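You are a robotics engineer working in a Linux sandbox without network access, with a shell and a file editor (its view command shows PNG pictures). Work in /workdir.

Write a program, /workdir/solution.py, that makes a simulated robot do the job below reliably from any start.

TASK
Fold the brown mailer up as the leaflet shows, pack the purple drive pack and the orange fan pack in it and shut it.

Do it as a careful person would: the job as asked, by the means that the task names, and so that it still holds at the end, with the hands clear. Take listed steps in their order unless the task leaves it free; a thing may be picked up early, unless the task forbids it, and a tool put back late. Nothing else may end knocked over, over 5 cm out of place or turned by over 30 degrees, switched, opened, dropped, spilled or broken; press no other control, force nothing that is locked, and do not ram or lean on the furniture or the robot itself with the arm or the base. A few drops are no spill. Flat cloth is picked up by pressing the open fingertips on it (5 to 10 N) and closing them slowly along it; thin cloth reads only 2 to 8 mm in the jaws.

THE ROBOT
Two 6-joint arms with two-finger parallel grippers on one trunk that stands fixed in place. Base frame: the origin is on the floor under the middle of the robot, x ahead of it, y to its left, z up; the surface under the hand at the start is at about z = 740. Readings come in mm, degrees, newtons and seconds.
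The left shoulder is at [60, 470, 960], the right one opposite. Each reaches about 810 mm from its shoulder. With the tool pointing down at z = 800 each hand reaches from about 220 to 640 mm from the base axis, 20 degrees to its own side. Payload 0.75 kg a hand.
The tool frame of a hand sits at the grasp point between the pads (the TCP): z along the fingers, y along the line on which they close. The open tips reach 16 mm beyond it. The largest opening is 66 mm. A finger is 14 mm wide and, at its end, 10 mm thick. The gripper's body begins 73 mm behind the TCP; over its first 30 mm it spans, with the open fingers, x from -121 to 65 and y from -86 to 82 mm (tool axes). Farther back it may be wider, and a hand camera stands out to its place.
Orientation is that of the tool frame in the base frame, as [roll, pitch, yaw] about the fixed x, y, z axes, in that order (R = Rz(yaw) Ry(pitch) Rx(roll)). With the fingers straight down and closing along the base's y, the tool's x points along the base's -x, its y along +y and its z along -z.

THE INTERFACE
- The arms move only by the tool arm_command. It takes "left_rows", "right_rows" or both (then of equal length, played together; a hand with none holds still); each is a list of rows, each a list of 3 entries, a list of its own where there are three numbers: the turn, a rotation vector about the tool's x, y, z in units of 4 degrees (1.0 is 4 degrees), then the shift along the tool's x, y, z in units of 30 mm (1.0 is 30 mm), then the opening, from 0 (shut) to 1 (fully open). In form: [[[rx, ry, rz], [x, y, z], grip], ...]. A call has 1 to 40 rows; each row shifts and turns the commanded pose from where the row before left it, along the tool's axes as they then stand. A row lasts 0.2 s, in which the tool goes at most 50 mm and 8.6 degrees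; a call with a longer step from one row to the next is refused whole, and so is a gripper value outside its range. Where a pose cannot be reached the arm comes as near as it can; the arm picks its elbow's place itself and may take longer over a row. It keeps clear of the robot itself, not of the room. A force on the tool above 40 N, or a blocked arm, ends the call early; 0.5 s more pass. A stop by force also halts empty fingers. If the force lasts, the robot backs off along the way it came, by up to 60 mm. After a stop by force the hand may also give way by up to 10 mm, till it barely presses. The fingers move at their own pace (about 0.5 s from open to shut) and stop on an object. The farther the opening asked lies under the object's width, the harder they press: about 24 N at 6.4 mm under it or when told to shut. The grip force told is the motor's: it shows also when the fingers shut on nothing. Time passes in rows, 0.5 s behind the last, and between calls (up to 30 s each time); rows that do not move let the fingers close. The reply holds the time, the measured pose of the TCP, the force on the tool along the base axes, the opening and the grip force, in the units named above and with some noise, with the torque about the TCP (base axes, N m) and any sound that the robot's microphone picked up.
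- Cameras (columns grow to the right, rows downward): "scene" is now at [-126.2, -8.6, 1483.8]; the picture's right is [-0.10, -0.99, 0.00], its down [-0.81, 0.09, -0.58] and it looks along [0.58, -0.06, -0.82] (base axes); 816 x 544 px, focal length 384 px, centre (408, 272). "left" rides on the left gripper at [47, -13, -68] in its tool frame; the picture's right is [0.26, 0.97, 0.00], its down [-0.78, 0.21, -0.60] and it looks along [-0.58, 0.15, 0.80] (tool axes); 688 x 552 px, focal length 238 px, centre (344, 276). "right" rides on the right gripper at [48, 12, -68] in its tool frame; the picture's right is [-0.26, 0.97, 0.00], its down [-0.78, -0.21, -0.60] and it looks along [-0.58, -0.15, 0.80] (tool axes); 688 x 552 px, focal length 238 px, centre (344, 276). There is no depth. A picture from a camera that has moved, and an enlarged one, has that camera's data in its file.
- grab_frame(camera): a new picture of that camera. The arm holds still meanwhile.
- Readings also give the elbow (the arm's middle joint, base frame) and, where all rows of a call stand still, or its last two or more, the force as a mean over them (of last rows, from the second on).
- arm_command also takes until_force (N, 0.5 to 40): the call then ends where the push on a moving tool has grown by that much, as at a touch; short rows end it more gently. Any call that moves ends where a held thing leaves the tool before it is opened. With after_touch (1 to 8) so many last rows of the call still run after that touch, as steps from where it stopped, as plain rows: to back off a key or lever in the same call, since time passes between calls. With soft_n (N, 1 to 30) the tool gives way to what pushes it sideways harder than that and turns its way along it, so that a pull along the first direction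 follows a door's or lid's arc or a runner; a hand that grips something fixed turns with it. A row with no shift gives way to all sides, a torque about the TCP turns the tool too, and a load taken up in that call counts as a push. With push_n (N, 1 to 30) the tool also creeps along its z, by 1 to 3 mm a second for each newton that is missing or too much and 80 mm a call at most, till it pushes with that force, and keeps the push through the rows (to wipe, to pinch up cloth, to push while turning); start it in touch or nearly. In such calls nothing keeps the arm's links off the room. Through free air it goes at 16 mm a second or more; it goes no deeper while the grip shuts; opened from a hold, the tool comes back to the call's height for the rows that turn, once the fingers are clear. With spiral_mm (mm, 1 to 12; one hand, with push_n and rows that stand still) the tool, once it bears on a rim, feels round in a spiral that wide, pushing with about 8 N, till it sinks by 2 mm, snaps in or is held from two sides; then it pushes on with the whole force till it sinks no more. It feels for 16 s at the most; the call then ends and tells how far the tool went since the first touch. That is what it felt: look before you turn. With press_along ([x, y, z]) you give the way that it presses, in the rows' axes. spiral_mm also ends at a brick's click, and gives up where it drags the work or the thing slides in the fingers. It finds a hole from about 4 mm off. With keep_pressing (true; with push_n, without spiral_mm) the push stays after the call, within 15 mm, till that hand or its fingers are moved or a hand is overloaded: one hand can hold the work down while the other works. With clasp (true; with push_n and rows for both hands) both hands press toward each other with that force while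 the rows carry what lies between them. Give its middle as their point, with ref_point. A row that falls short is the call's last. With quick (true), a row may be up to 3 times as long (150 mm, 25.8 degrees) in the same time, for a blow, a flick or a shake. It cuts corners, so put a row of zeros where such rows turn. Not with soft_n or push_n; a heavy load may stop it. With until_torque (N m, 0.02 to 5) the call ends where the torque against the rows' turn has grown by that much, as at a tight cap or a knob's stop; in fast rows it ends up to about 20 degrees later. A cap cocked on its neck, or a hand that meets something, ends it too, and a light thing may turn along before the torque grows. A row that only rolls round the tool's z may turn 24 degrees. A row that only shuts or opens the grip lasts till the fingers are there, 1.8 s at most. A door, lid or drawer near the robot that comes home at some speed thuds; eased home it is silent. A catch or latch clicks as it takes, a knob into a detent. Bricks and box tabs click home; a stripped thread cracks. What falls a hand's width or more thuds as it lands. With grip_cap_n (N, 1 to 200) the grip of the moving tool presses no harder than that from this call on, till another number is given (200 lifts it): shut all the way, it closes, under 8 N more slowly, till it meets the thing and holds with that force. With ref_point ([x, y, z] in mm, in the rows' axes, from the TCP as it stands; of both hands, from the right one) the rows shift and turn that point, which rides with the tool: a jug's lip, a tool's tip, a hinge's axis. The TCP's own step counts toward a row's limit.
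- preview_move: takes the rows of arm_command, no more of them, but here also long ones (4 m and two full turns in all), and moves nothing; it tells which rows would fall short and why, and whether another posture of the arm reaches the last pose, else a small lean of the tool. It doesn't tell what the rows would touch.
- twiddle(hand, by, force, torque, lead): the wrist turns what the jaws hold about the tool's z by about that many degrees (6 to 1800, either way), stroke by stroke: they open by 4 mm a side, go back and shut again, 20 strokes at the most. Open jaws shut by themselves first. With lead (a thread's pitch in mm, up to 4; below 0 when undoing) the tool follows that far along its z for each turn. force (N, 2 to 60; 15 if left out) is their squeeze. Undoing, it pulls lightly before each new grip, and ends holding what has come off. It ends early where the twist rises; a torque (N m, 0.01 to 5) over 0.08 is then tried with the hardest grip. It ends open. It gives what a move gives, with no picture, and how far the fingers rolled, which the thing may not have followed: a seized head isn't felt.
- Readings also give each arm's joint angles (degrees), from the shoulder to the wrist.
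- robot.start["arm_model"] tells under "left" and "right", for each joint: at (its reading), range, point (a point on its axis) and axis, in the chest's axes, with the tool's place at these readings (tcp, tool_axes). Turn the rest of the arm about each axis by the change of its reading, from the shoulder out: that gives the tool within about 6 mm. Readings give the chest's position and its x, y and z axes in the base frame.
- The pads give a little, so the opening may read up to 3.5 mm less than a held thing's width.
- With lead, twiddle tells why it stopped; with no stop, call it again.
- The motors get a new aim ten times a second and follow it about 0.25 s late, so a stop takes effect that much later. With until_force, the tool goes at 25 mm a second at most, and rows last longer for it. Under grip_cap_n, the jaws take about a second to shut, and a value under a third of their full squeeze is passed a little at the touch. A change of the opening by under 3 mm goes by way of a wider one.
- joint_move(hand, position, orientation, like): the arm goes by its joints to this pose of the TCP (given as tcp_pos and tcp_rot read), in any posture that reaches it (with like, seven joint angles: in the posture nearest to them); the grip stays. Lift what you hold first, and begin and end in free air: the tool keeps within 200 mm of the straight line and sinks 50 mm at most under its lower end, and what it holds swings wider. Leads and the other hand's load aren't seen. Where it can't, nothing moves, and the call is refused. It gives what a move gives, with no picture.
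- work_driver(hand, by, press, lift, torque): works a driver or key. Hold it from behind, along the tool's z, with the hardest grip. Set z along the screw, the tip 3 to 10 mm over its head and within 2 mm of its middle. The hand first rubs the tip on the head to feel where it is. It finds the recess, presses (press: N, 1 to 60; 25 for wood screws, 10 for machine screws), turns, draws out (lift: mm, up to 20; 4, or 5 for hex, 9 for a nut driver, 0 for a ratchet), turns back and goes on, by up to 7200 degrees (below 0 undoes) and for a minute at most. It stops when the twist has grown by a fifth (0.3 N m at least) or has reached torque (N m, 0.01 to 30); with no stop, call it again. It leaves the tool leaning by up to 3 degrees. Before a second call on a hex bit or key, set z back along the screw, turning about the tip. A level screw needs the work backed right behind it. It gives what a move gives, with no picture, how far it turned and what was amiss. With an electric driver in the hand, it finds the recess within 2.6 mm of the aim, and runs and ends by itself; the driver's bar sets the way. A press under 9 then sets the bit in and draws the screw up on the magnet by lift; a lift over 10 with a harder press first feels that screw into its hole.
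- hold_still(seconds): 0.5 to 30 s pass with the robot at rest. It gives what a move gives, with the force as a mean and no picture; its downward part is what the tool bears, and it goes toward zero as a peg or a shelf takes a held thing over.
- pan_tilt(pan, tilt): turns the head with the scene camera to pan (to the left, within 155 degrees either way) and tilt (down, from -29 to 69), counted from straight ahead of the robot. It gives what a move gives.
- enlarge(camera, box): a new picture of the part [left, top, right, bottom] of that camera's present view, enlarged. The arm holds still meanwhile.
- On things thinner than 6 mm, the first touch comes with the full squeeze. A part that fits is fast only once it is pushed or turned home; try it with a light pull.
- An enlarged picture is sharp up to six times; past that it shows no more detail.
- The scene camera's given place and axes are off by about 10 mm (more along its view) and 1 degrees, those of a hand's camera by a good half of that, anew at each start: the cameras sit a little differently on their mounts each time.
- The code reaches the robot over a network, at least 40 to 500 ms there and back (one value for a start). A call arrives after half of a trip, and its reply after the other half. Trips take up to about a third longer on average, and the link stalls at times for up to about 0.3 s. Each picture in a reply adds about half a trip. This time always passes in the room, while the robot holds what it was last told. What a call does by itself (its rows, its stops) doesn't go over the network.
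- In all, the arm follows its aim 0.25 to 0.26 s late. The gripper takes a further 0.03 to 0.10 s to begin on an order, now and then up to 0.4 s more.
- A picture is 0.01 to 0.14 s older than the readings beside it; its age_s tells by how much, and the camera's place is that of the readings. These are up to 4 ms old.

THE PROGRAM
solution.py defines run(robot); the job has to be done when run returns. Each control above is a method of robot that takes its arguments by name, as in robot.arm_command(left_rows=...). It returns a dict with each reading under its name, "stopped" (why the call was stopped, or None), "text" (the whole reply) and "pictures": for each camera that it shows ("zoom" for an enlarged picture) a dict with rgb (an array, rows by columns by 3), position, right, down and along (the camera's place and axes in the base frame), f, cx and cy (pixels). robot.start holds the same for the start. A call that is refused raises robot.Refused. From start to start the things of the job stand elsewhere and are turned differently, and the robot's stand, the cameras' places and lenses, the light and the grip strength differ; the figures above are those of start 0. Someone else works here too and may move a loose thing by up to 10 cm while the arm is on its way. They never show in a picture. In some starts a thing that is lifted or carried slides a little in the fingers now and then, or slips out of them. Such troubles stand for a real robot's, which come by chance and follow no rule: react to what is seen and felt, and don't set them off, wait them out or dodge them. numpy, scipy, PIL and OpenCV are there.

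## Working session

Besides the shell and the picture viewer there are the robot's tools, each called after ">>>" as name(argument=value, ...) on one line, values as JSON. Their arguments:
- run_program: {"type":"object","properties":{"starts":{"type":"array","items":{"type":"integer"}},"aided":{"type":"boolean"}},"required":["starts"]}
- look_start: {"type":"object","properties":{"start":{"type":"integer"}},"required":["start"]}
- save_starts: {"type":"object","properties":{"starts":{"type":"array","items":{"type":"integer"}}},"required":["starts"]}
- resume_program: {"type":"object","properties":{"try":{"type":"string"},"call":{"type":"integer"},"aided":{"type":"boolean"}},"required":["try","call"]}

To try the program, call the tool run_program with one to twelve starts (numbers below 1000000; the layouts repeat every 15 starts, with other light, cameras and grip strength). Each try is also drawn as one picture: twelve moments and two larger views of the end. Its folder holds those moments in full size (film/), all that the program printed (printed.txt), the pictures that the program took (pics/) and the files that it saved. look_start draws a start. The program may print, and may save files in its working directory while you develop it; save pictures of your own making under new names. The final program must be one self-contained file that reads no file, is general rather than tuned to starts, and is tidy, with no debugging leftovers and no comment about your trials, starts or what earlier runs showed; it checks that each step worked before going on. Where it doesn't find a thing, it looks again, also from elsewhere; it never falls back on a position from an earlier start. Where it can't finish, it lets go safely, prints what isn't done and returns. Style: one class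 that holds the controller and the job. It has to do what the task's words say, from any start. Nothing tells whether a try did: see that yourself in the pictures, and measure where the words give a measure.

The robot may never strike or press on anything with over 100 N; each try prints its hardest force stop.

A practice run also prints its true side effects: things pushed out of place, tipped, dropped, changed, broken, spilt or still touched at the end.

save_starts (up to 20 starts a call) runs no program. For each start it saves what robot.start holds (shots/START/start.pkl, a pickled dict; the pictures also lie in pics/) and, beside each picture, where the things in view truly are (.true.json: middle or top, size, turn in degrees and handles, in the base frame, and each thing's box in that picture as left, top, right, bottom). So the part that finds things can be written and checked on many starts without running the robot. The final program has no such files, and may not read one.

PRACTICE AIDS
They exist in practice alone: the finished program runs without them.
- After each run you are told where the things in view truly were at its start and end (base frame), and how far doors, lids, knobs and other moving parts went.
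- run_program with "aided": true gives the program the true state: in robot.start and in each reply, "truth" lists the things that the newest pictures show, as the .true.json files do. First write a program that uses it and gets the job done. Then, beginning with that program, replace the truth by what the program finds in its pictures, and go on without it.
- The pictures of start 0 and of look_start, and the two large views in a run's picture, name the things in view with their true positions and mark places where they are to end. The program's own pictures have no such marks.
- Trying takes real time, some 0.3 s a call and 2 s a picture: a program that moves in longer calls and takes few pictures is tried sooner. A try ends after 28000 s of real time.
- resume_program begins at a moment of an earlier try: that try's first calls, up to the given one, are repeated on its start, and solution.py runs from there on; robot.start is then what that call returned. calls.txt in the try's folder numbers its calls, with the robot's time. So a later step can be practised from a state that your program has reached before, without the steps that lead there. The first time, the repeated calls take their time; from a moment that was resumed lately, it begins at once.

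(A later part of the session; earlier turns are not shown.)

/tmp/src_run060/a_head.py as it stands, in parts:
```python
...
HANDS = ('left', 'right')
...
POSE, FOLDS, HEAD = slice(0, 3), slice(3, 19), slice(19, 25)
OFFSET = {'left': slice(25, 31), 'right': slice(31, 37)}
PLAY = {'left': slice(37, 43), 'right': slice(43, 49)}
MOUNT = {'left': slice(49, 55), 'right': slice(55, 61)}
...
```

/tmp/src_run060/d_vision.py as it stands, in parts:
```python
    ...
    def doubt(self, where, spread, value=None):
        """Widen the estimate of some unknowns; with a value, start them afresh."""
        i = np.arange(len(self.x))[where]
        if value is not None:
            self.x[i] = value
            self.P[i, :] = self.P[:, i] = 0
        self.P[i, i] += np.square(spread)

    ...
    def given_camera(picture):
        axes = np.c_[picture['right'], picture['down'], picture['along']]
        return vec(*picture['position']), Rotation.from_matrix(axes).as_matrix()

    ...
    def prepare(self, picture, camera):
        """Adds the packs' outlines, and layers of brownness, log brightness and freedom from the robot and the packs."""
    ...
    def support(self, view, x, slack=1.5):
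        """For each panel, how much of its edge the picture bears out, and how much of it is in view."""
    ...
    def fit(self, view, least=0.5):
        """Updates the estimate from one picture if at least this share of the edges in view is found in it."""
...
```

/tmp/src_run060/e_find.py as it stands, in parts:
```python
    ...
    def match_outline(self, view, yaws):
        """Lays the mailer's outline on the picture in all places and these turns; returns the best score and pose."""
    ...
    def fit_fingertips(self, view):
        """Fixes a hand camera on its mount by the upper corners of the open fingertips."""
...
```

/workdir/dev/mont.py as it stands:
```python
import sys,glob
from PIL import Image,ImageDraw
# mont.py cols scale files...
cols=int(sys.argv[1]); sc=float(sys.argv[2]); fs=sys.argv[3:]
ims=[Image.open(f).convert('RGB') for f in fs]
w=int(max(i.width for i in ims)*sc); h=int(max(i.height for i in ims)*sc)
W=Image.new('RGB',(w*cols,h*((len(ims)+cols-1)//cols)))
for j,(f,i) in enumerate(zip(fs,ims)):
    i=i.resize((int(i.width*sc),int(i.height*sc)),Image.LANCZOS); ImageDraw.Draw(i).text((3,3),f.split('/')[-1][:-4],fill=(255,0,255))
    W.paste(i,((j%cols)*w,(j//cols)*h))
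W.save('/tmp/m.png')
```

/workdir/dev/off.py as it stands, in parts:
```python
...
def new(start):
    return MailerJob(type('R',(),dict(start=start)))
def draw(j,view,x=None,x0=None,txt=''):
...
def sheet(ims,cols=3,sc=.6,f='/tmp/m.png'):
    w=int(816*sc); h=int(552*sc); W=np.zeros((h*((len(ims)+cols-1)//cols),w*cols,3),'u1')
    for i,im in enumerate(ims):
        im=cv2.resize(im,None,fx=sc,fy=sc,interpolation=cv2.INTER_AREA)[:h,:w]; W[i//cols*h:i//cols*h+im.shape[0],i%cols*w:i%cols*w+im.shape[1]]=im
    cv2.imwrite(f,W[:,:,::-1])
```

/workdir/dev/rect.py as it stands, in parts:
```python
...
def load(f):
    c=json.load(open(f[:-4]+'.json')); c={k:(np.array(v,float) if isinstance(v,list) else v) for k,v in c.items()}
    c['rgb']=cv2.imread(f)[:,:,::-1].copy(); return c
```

View /tmp/m.png

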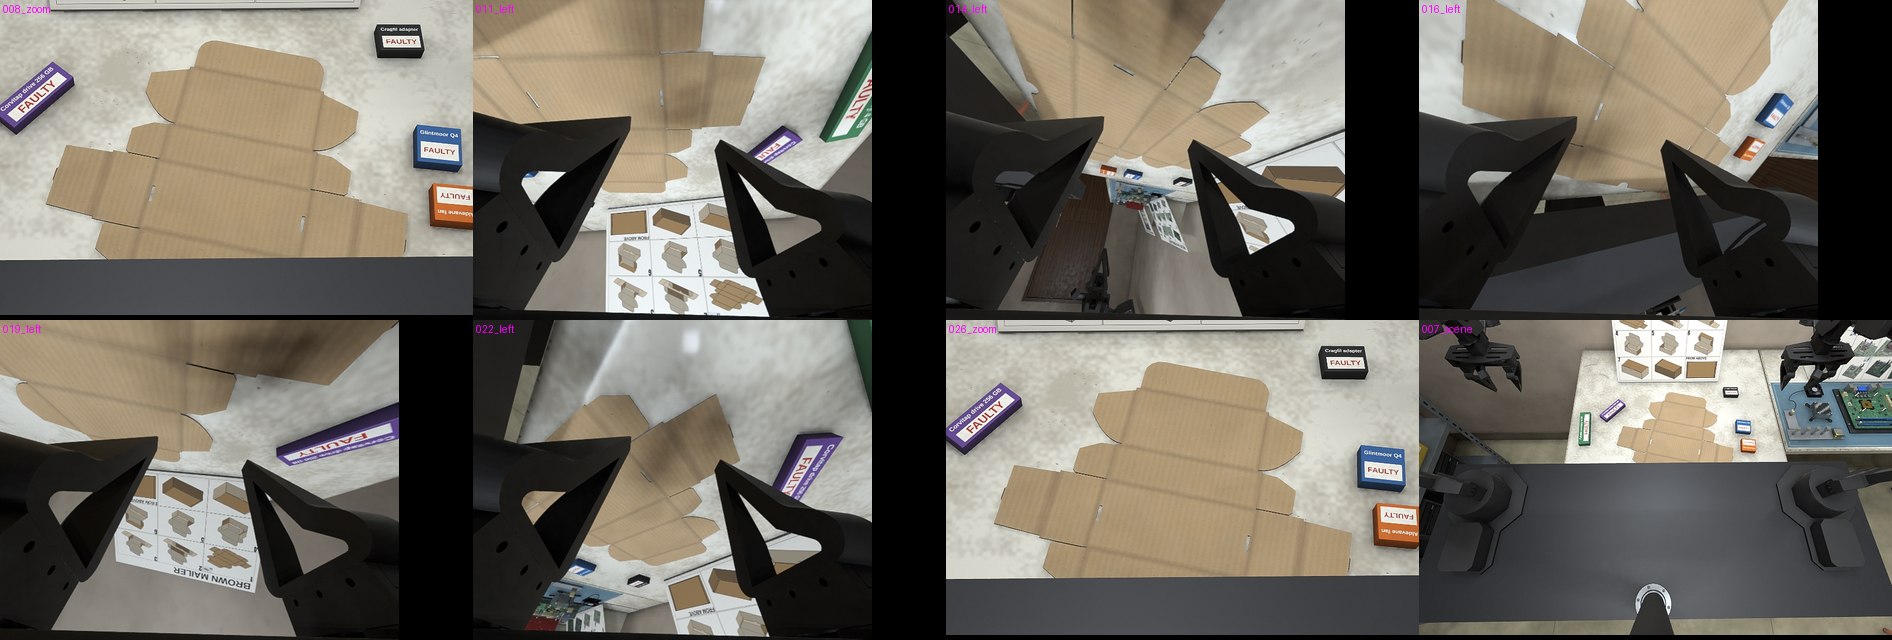

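>>> save_starts(starts=[73,74,5003])

```text
shots/73: start.pkl, pics/000_scene.true.json, pics/000_right.true.json, pics/000_left.true.json
shots/74: start.pkl, pics/000_scene.true.json, pics/000_right.true.json, pics/000_left.true.json
shots/5003: start.pkl, pics/000_scene.true.json, pics/000_right.true.json, pics/000_left.true.json
```

```bash
cd /workdir; cat dev/off.py; cat runs/061_start73/pics/008_zoom.json; echo; cat dev/dry.py | head -80
```

```text
import sys,glob,pickle,time,numpy as np,cv2
np.set_printoptions(precision=1,suppress=True,linewidth=200)
src=''.join(open(f).read() for f in sorted(glob.glob('/workdir/src/*.py')))
open('/tmp/job_src.py','w').write(src); exec(compile(src,'/tmp/job_src.py','exec'))
def new(start):
    return MailerJob(type('R',(),dict(start=start)))
def draw(j,view,x=None,x0=None,txt=''):
    im=np.ascontiguousarray(view['rgb']).copy(); im[view['layers'][...,2]<.5,2]=90
    if x0 is not None:
        for p in j.edges(view,x0)['pixels']: cv2.circle(im,tuple(np.rint(p).astype(int)),1,(0,0,255),-1)
    e=j.edges(view,j.x if x is None else x)
    if len(e['pixels'])>1:
        s,f=j.strengths(view,e,8)
        for p,o,k,w in zip(e['pixels'],e['outline'],s[:,6:11].max(1),e['weight']):
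            if w>0: cv2.circle(im,tuple(np.rint(p).astype(int)),2 if k>.5 else 1,((0,200,0) if o else (0,220,255)) if k>.5 else (255,0,0),-1)
    cv2.putText(im,txt,(5,im.shape[0]-10),0,.8,(255,255,0),2); return im
def sheet(ims,cols=3,sc=.6,f='/tmp/m.png'):
    w=int(816*sc); h=int(552*sc); W=np.zeros((h*((len(ims)+cols-1)//cols),w*cols,3),'u1')
    for i,im in enumerate(ims):
        im=cv2.resize(im,None,fx=sc,fy=sc,interpolation=cv2.INTER_AREA)[:h,:w]; W[i//cols*h:i//cols*h+im.shape[0],i%cols*w:i%cols*w+im.shape[1]]=im
    cv2.imwrite(f,W[:,:,::-1])
{"position": [-142.4, -0.0, 1468.4], "right": [-0.0009, -1.0, 0.0], "down": [-0.9178, 0.0008, -0.397], "along": [0.397, -0.0004, -0.9178], "f": 1201.5, "cx": 287.5, "cy": 525.5, "age_s": 0.034}
"""dry.py [x,y,yaw ...]: run solution.py's job on a kinematic mock."""
import sys,os,pickle,io
os.makedirs('/tmp/dry',exist_ok=True); os.chdir('/tmp/dry')
src=open('/workdir/solution.py').read(); exec(compile(src,'solution.py','exec'))
S=pickle.load(open('/workdir/shots/8/start.pkl','rb'))
DRY=True
class Mock(Dev):
    def call(s,name,**a):
        s.clicks+='seat_tab' in (sys._getframe(2).f_code.co_name,sys._getframe(3).f_code.co_name); Dev.n+=1; s.rows+=len(a.get('left_rows') or a.get('right_rows') or []); return {'stopped':None,'text':''}
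    def joints(s,h): return s.aim[h] if h in s.aim else MailerJob.joints(s,h)
    def look(s,c,*a,**k): return True
    def shove(s,h,n,e):
        MailerJob.shove(s,h,n,e); o,M=s.frame(); s.packs[n]=vec(*(o+M@vec(5,STOWED[n],0))[:2],s.x[2]+90)
    def gauge(s,*a): pass
    def view_of_mailer(s,c): return None
    def fit(s,v,least=0): return True
    def fit_fingertips(s,v): return True
    def find_mailer(s): pass
    def survey(s):
        s.things=np.zeros((len(BENCH_Y),len(BENCH_X)),bool); s.beyond=s.things.copy(); s.edge=200; s.packs={'orange':vec(400,-330,20),'purple':vec(450,360,-30)}
    def find_pack(s,n): return s.packs[n]
    def spot(s,v,n): return s.packs[n]
    def check_hold(s,h): pass
    def see_hold(s,h): pass
    def pinch(s,h): s.go(h,(None,None,0),least=4)
    def lay_out(s): pass
    def stow(s,h):
        n=s.held[h]; MailerJob.stow(s,h); o,M=s.frame(); s.packs[n]=vec(*(o+M@vec(5,STOWED[n] if n=='purple' else -26,0))[:2],s.x[2]+90)
    def let_go(s): raise RuntimeError([f'{f.name}:{f.lineno}' for f in traceback.extract_tb(sys.exc_info()[2]) if f.filename=='solution.py' and f.name not in('play','move','go')][1:],str(sys.exc_info()[1]),getattr(s,'why',''))
    def picture(s,*a): pass
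    def tell(s,hs=()): pass
    def cheat(s): pass
    def truth(s): s.A={"lid":99}; return ""
    def zoom(s,*a): pass
    def measure(s,*a,**k): return True
    def mark(s,n): s.stage=n
    def solve(s,h,p,R,near=None):
        q=MailerJob.solve(s,h,p,R,near)
        if q is None:
            o,M=s.frame(); r=s.inverse(h,o+M@(p-TIP*R[:,2]),M@R); s.why=None if r is None else (r-s.error(h)).round()
        return q
    def note(s,k,v,w):
        k=(s.stage,k)
        if v<s.worst.get(k,(1e9,))[0]: s.worst[k]=(v,w)
    def clearance(s,j,g):
        c=MailerJob.clearance(s,j,g); s.note('hands',c-10,s.line()); return 99
    def line(s):
        f=sys._getframe(); L=[]
        while f:
            if f.f_code.co_filename=='solution.py' and f.f_code.co_name not in('play','move','go','travel'): L.append(f.f_lineno)
            f=f.f_back
        return L[:2]
    def play(s,tracks):
        Rs,ts=s.placed(s.x)
        for h,t in tracks.items():
            for q,g,F in t:
                p,R=s.forward(h,q)[:2]; X=s.body_points(h,g)@R.T+p; B=X[:6*63]
                s.note(h[0]+' platform',np.maximum(X[:,0]-184,X[:,2]-846).min(),s.line()); s.note(h[0]+' table',B[:,2].min()-TABLE-20,s.line())
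                s.note(h[0]+' elbow',q[2]-18,s.line()); s.note(h[0]+' wrist',q[4]-12,s.line()); s.note(h[0]+' limit',min((q-LOW)[[0,1,3,5]].min(),(HIGH-q).min())-5,s.line()+[int(np.argmin(np.minimum(q-LOW,HIGH-q)))])
                for k,(n,l) in enumerate(s.hulls):
                    Y=(B-ts[k])@Rs[k]; d=np.maximum((Y[:,:2]@n.T-l).max(1),np.abs(Y[:,2]-1)-1); i=d.argmin(); s.note(h[0]+' '+['rail','motor','D405','arm','cube','wrist'][i//63]+'/'+abbr(s.names[k]),d[i]-6,s.line())
        MailerJob.play(s,tracks)
for P in ([tuple(map(float,a.split(','))) for a in sys.argv[1:]] or [(345,-30,0),(385,-20,0),(345,20,0),(385,90,0)]):
    j=Mock(type("R",(),dict(start=S,preview_move=lambda **k:dict(text="")))); j.worst={}; j.stage=''; j.rows=0; j.x[:3]=P; j.A={}
    if 'RESUME' in globals() and len(sys.argv)==1:
        import zlib; d=pickle.loads(zlib.decompress(base64.b64decode(RESUME)))[1]; j.__dict__.update(d); P=j.x[:3].round()
    else:
        for h in HANDS: j.aim[h]=j.inverse(h,vec(330,390*SIDE[h],996),down(0,0))
    try: job(j); e=''
    except RuntimeError as x: e=f'FAILED {x}'
    except Failed as x: e=f'FAILED {x} q={getattr(j,"why","")} {[f.lineno for f in traceback.extract_tb(x.__traceback__) if f.filename=="solution.py" and f.name not in("play","move","go","travel")]}'
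    print(P,f'{j.rows/5:.0f}s',e,'; '.join(f'{k[1]} {v:.0f} {w}' for k,(v,w) in j.worst.items() if v<0))
    if 'RESUME' in globals() and len(sys.argv)==1: break
```

```bash
cd /workdir; cat > dev/rp.py <<'E'
exec(open('/workdir/dev/off.py').read())
import json
def pic(d,n):
    f=glob.glob(f'{d}/pics/{n:03d}_*.png')[0]; p=json.load(open(f[:-4]+'.json')); p['rgb']=cv2.imread(f)[:,:,::-1].copy(); return p,f[:-4].split('_')[-1]
def view(j,d,n):
    p,c=pic(d,n)
    if c in HANDS:
        e,A=j.given_camera(p); R=A@j.mounts[c][1].T; t=e-R@j.mounts[c][0]
        j.reading[c+'_tcp_pos']=t; j.reading[c+'_tcp_rot']=Rotation.from_matrix(R).as_euler('xyz',degrees=True)
    return j.prepare(p,c if c in HANDS else 'scene')
E
cat > /tmp/a.py <<'E'
exec(open('/workdir/dev/rp.py').read())
d='/workdir/runs/061_start73'; j=new(pickle.load(open('/workdir/shots/73/start.pkl','rb')))
w=view(j,d,7); s,pose=j.match_outline(w,np.arange(-180,180,3)); print(s,pose); j.doubt(POSE,(20,20,4),pose); print(j.fit(w,.4),j.x[:3]); z=view(j,d,8); print(j.fit(z,.5),j.x[:3]); ims=[draw(j,z)]
fixed=False
for n in (11,14,16,19,22):
    j.doubt(PLAY['left'],(0.15, 0.2, 0.2, 0.3, 0.3, 0.4), 0); v=view(j,d,n); fixed=fixed or j.fit_fingertips(v); x0=j.x.copy(); ok=j.fit(v,.55); print(n,fixed,ok,j.support(v,j.x).sum(1),j.x[OFFSET['left']],j.x[MOUNT['left']]); ims.append(draw(j,v,x0=x0))
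z=view(j,d,26); print(j.support(z,j.x).sum(1)); ims.append(draw(j,z)); sheet(ims,4,.58)
E
python3 /tmp/a.py
```

```text
0.81047123670578 (np.float64(302.0), np.float64(-75.0), np.float64(-12.0))
True [301.  -74.2 -13.1]
True [292.8 -73.2 -12.9]
11 True True [139.7 153.7] [-0.3 -0.2  0.2 -0.7  0.9  0.3] [-1.3  5.  -4.4 -0.2  0.1 -0.5]
14 True True [134.6 157. ] [-0.6 -0.3  0.1  0.   0.7 -0.6] [-1.8  4.8 -4.5 -0.4  0.3 -0.3]
16 True True [134.7 157.6] [-0.7 -0.5  0.5  0.2  0.8 -0.6] [-2.1  4.3 -4.8 -0.6  0.5 -0.3]
19 True True [104.8 123.8] [-0.6 -0.4  0.4  0.1  0.8 -0.5] [-2.2  4.2 -5.1 -0.7  0.5 -0.3]
22 True True [185.8 206.3] [-0.6 -0.4  0.4  0.1  0.9 -0.6] [-2.2  4.3 -5.2 -0.6  0.5 -0.3]
[229.1 331.9]
```

View /tmp/m.png

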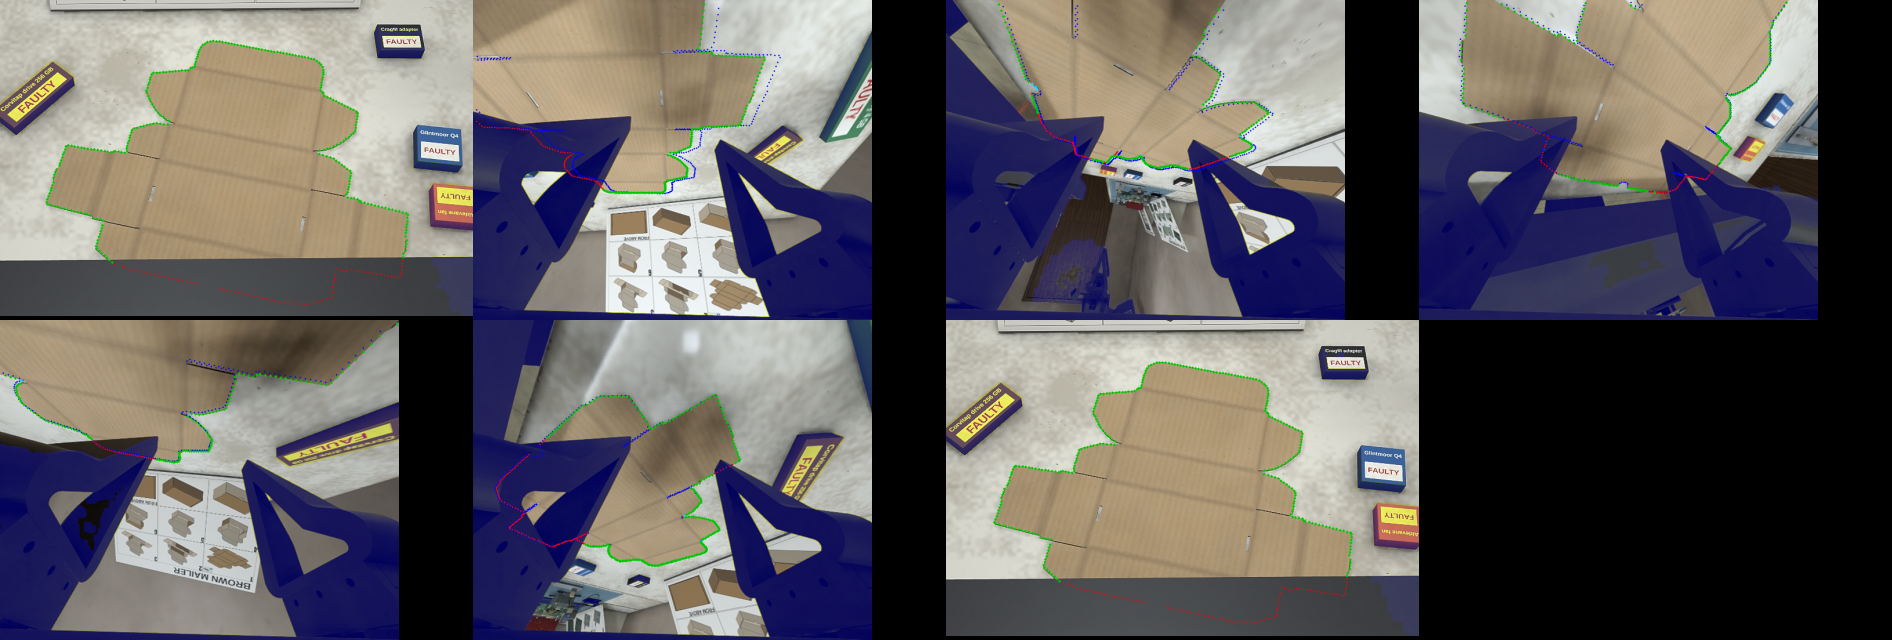

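```bash
cd /workdir; d=runs/061_start74; awk '$2>985' $d/calls.txt | cut -c1-130 | head -110 | awk '{printf "%s; ", $0}'; echo; ls $d/pics/*.png | tail -90 | xargs -n1 basename | tr '\n' ' '
```

```text
346 985.1 s arm_command; 347 993.9 s arm_command; 348 994.7 s arm_command; 349 994.9 s enlarge; 350 995.4 s grab_frame; 351 995.7 s enlarge; 352 1000.4 s arm_command; 353 1002.3 s arm_command; 354 1002.5 s grab_frame; 355 1005.7 s arm_command; 356 1007.6 s arm_command; 357 1009.8 s arm_command; 358 1012.1 s arm_command; 359 1014.8 s arm_command; 360 1015.7 s joint_move; 361 1016.6 s joint_move; 362 1018.2 s arm_command; 363 1022.1 s arm_command; 364 1022.2 s enlarge; 365 1022.8 s grab_frame; 366 1023.1 s enlarge; 367 1023.6 s enlarge; 368 1023.9 s enlarge; 369 1024.4 s enlarge; 370 1029.4 s arm_command; 371 1029.6 s grab_frame; 372 1034.6 s arm_command; 373 1039.3 s arm_command; 374 1041.2 s arm_command; 375 1041.5 s grab_frame; 376 1043.6 s arm_command; 377 1046.7 s arm_command; 378 1048.7 s arm_command; 379 1048.8 s grab_frame; 380 1050.8 s arm_command; 381 1053.0 s arm_command; 382 1054.9 s arm_command; 383 1055.8 s joint_move; 384 1056.7 s joint_move; 385 1058.8 s arm_command; 386 1063.5 s arm_command; 387 1063.7 s enlarge; 388 1064.2 s grab_frame; 389 1064.5 s enlarge; 390 1064.9 s enlarge; 391 1065.3 s enlarge; 392 1065.7 s enlarge; 393 1070.7 s arm_command; 394 1070.9 s grab_frame; 395 1075.9 s arm_command; 396 1080.6 s arm_command; 397 1082.5 s arm_command; 398 1082.6 s grab_frame; 399 1084.7 s arm_command; 400 1088.0 s arm_command; 401 1089.9 s arm_command; 402 1090.1 s grab_frame; 403 1092.3 s arm_command; 404 1094.5 s arm_command; 405 1096.6 s arm_command; 406 1098.9 s arm_command; 407 1101.6 s arm_command; 408 1102.5 s joint_move; 409 1103.4 s joint_move; 410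 1105.0 s arm_command; 411 1109.6 s arm_command; 412 1109.8 s enlarge; 413 1110.3 s grab_frame; 414 1110.7 s enlarge; 415 1111.1 s enlarge; 416 1111.4 s enlarge; 417 1111.8 s enlarge; 418 1116.8 s arm_command; 419 1116.9 s grab_frame; 420 1121.9 s arm_command; 421 1127.1 s arm_command; 422 1129.0 s arm_command; 423 1129.2 s grab_frame; 424 1131.3 s arm_command; 425 1133.6 s arm_command; 426 1135.8 s arm_command; 427 1138.0 s arm_command; 428 1140.8 s arm_command; 429 1141.6 s joint_move; 430 1142.5 s joint_move; 431 1144.1 s arm_command; 432 1148.8 s arm_command; 433 1148.9 s enlarge; 434 1149.4 s grab_frame; 435 1149.7 s enlarge; 436 1150.1 s enlarge; 437 1150.4 s enlarge; 438 1151.0 s enlarge; 439 1156.0 s arm_command; 440 1157.5 s arm_command; 441 1157.7 s grab_frame; 442 1159.6 s arm_command; 443 1164.5 s arm_command; 444 1169.2 s arm_command; 445 1171.1 s arm_command; 446 1171.3 s grab_frame; 447 1173.3 s arm_command; 448 1176.6 s arm_command; 449 1178.6 s arm_command; 450 1178.7 s grab_frame; 451 1180.9 s arm_command; 452 1183.1 s arm_command; 453 1185.3 s arm_command; 454 1187.6 s arm_command; 455 1190.3 s arm_command; 
195_left.png 196_zoom.png 204_right.png 212_zoom.png 213_zoom.png 216_right.png 224_zoom.png 225_zoom.png 236_right.png 237_zoom.png 245_left.png 253_zoom.png 254_zoom.png 257_left.png 265_zoom.png 266_zoom.png 270_left.png 282_left.png 321_zoom.png 322_zoom.png 332_left.png 333_zoom.png 341_right.png 353_right.png 390_zoom.png 398_zoom.png 399_scene.png 400_zoom.png 403_right.png 413_zoom.png 414_scene.png 415_zoom.png 416_zoom.png 417_zoom.png 418_zoom.png 420_left.png 424_right.png 428_right.png 437_zoom.png 438_scene.png 439_zoom.png 440_zoom.png 441_zoom.png 442_zoom.png 444_left.png 448_right.png 452_right.png 463_zoom.png 464_scene.png 465_zoom.png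 466_zoom.png 467_zoom.png 468_zoom.png 470_left.png 474_right.png 485_zoom.png 486_scene.png 487_zoom.png 488_zoom.png 489_zoom.png 490_zoom.png 493_left.png 498_right.png 502_right.png 513_zoom.png 514_scene.png 515_zoom.png 516_zoom.png 517_zoom.png 518_zoom.png 520_left.png 524_right.png 528_right.png 539_zoom.png 540_scene.png 541_zoom.png 542_zoom.png 543_zoom.png 544_zoom.png 546_left.png 550_right.png 559_zoom.png 560_scene.png 561_zoom.png 562_zoom.png 563_zoom.png 564_zoom.png 566_left.png 570_right.png 581_zoom.png 
```

```bash
cd /workdir; d=runs/061_start5003; awk '$2>900 && $2<1130' $d/calls.txt | cut -c1-130 | awk '{printf "%s; ", $0}' | sed 's/ s arm_command/a/g; s/ s grab_frame/G/g; s/ s enlarge/E/g'; echo; ls $d/pics/*.png | tail -130 | xargs -n1 basename | tr '\n' ' '
```

```text
317 906.0a; 318 907.6a; 319 910.1a; 320 911.7a; 321 920.4a; 322 921.4a; 323 921.5E; 324 922.0G; 325 922.3E; 326 926.2a; 327 928.0a; 328 928.1G; 329 931.3a; 330 932.9a; 331 936.6a; 332 938.2a; 333 945.5a; 334 947.0a; 335 947.1G; 336 950.9a; 337 953.0a; 338 954.0a; 339 957.5a; 340 959.1a; 341 967.0a; 342 967.1E; 343 967.5G; 344 967.8E; 345 974.2a; 346 975.8a; 347 975.9G; 348 978.9a; 349 982.6a; 350 986.2a; 351 987.8a; 352 993.6a; 353 993.8E; 354 994.2G; 355 994.5E; 356 994.8G; 357 995.0E; 358 1002.2a; 359 1004.0a; 360 1004.1G; 361 1007.3a; 362 1008.9a; 363 1012.6a; 364 1014.1a; 365 1020.0a; 366 1020.8 s joint_move; 367 1022.2a; 368 1022.3G; 369 1022.8E; 370 1023.5E; 371 1023.9G; 372 1024.8E; 373 1026.3 s pan_tilt; 374 1026.4G; 375 1027.2E; 376 1028.8 s pan_tilt; 377 1029.0G; 378 1029.8E; 379 1031.6 s pan_tilt; 380 1031.7G; 381 1032.5E; 382 1034.1 s pan_tilt; 383 1034.2G; 384 1034.8E; 385 1037.4a; 386 1040.1a; 387 1040.9 s joint_move; 388 1047.9a; 389 1048.8 s joint_move; 390 1048.9E;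 391 1049.2E; 392 1049.8G; 393 1050.6E; 394 1051.1E; 395 1057.2a; 396 1058.6a; 397 1058.7G; 398 1059.0G; 399 1062.4a; 400 1064.5a; 401 1066.5a; 402 1070.0a; 403 1071.5a; 404 1077.2a; 405 1077.3E; 406 1077.8G; 407 1078.0E; 408 1087.1a; 409 1088.5a; 410 1088.6G; 411 1089.0E; 412 1092.4a; 413 1093.8a; 414 1095.5a; 415 1097.1a; 416 1104.2a; 417 1104.3G; 418 1107.5a; 419 1108.9a; 420 1116.5a; 421 1127.2 s hold_still; 
138_left.png 161_zoom.png 162_zoom.png 165_left.png 166_zoom.png 174_right.png 183_zoom.png 184_zoom.png 187_right.png 195_zoom.png 196_zoom.png 207_right.png 208_zoom.png 216_left.png 224_zoom.png 225_zoom.png 228_left.png 236_zoom.png 237_zoom.png 241_left.png 253_left.png 292_zoom.png 293_zoom.png 304_left.png 305_zoom.png 312_right.png 325_right.png 362_zoom.png 369_zoom.png 370_scene.png 371_zoom.png 374_right.png 381_right.png 388_zoom.png 389_scene.png 390_zoom.png 393_right.png 399_zoom.png 400_scene.png 401_zoom.png 402_scene.png 403_zoom.png 406_left.png 414_left.png 415_zoom.png 416_zoom.png 417_scene.png 418_zoom.png 420_scene.png 421_zoom.png 423_scene.png 424_zoom.png 426_scene.png 427_zoom.png 429_scene.png 430_zoom.png 436_zoom.png 437_zoom.png 438_scene.png 439_zoom.png 440_zoom.png 443_left.png 444_left.png 451_zoom.png 452_scene.png 453_zoom.png 456_right.png 457_zoom.png 463_left.png 473_zoom.png 477_left.png 487_zoom.png 495_left.png 500_right.png 509_zoom.png 510_zoom.png 511_scene.png 512_zoom.png 513_zoom.png 519_left.png 520_zoom.png 521_zoom.png 522_scene.png 523_zoom.png 524_zoom.png 532_zoom.png 535_left.png 536_zoom.png 542_right.png 543_zoom.png 562_zoom.png 563_zoom.png 566_left.png 567_zoom.png 573_right.png 574_zoom.png 589_zoom.png 592_left.png 593_zoom.png 599_right.png 600_zoom.png 610_zoom.png 620_right.png 621_zoom.png 622_zoom.png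 623_scene.png 624_zoom.png 625_zoom.png 637_zoom.png 640_right.png 641_zoom.png 642_zoom.png 643_scene.png 644_zoom.png 645_zoom.png 653_zoom.png 654_zoom.png 655_scene.png 656_zoom.png 658_scene.png 659_zoom.png 661_scene.png 662_zoom.png 663_zoom.png 666_right.png 667_zoom.png 668_zoom.png 669_scene.png 670_zoom.png 671_zoom.png 
```

```bash
cd /workdir; d=runs/061_start74/pics; python3 dev/mont.py 4 0.56 $d/400_zoom.png $d/403_right.png $d/414_scene.png $d/415_zoom.png $d/420_left.png $d/424_right.png $d/428_right.png $d/439_zoom.png $d/448_right.png $d/452_right.png $d/474_right.png $d/502_right.png; cp /tmp/m.png /tmp/m1.png; d=runs/061_start5003/pics; python3 dev/mont.py 4 0.56 $d/399_zoom.png $d/406_left.png $d/414_left.png $d/415_zoom.png $d/416_zoom.png $d/417_scene.png $d/430_zoom.png $d/436_zoom.png $d/443_left.png $d/444_left.png $d/451_zoom.png $d/456_right.png
```

```text
(no output)
```

View /tmp/m1.png

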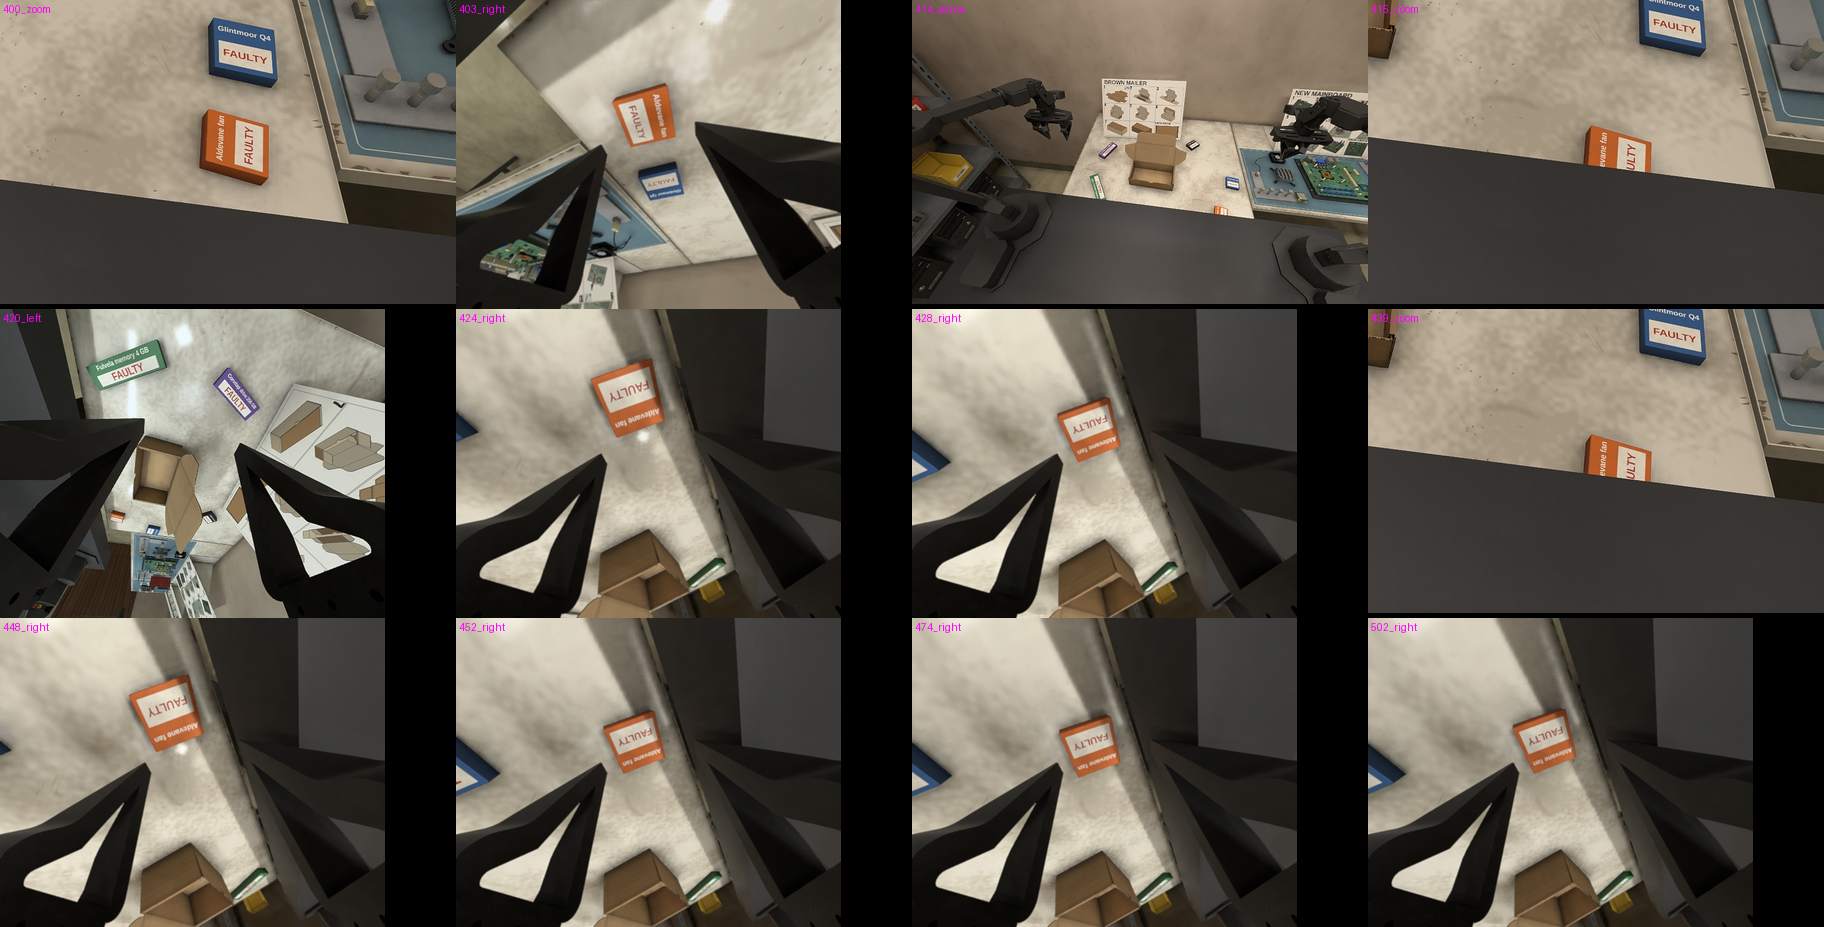

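View /tmp/m.png

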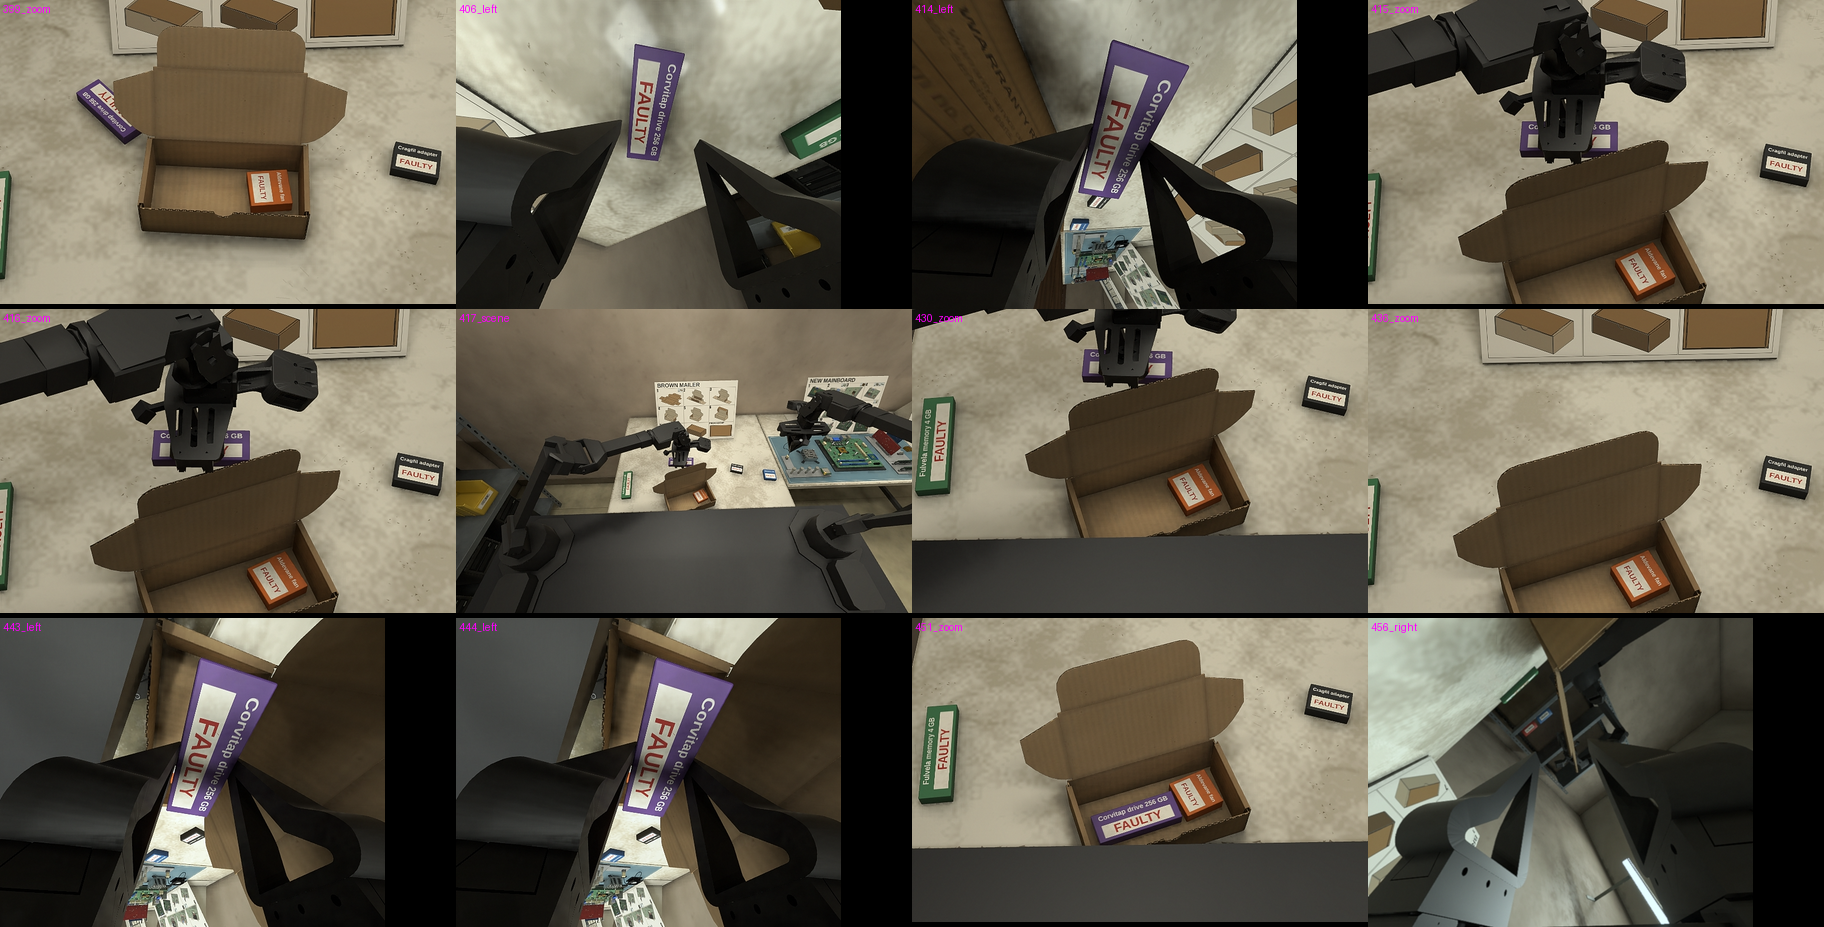

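```bash
cd /workdir; d=runs/061_start5003/pics; python3 dev/mont.py 5 0.45 $(for n in 457 463 473 477 487 495 500 509 513 519 520 532 542 562 573 589 599 610 620 621 637 640 653 666 671; do ls $d/${n}_*.png; done)
```

```text
(no output)
```

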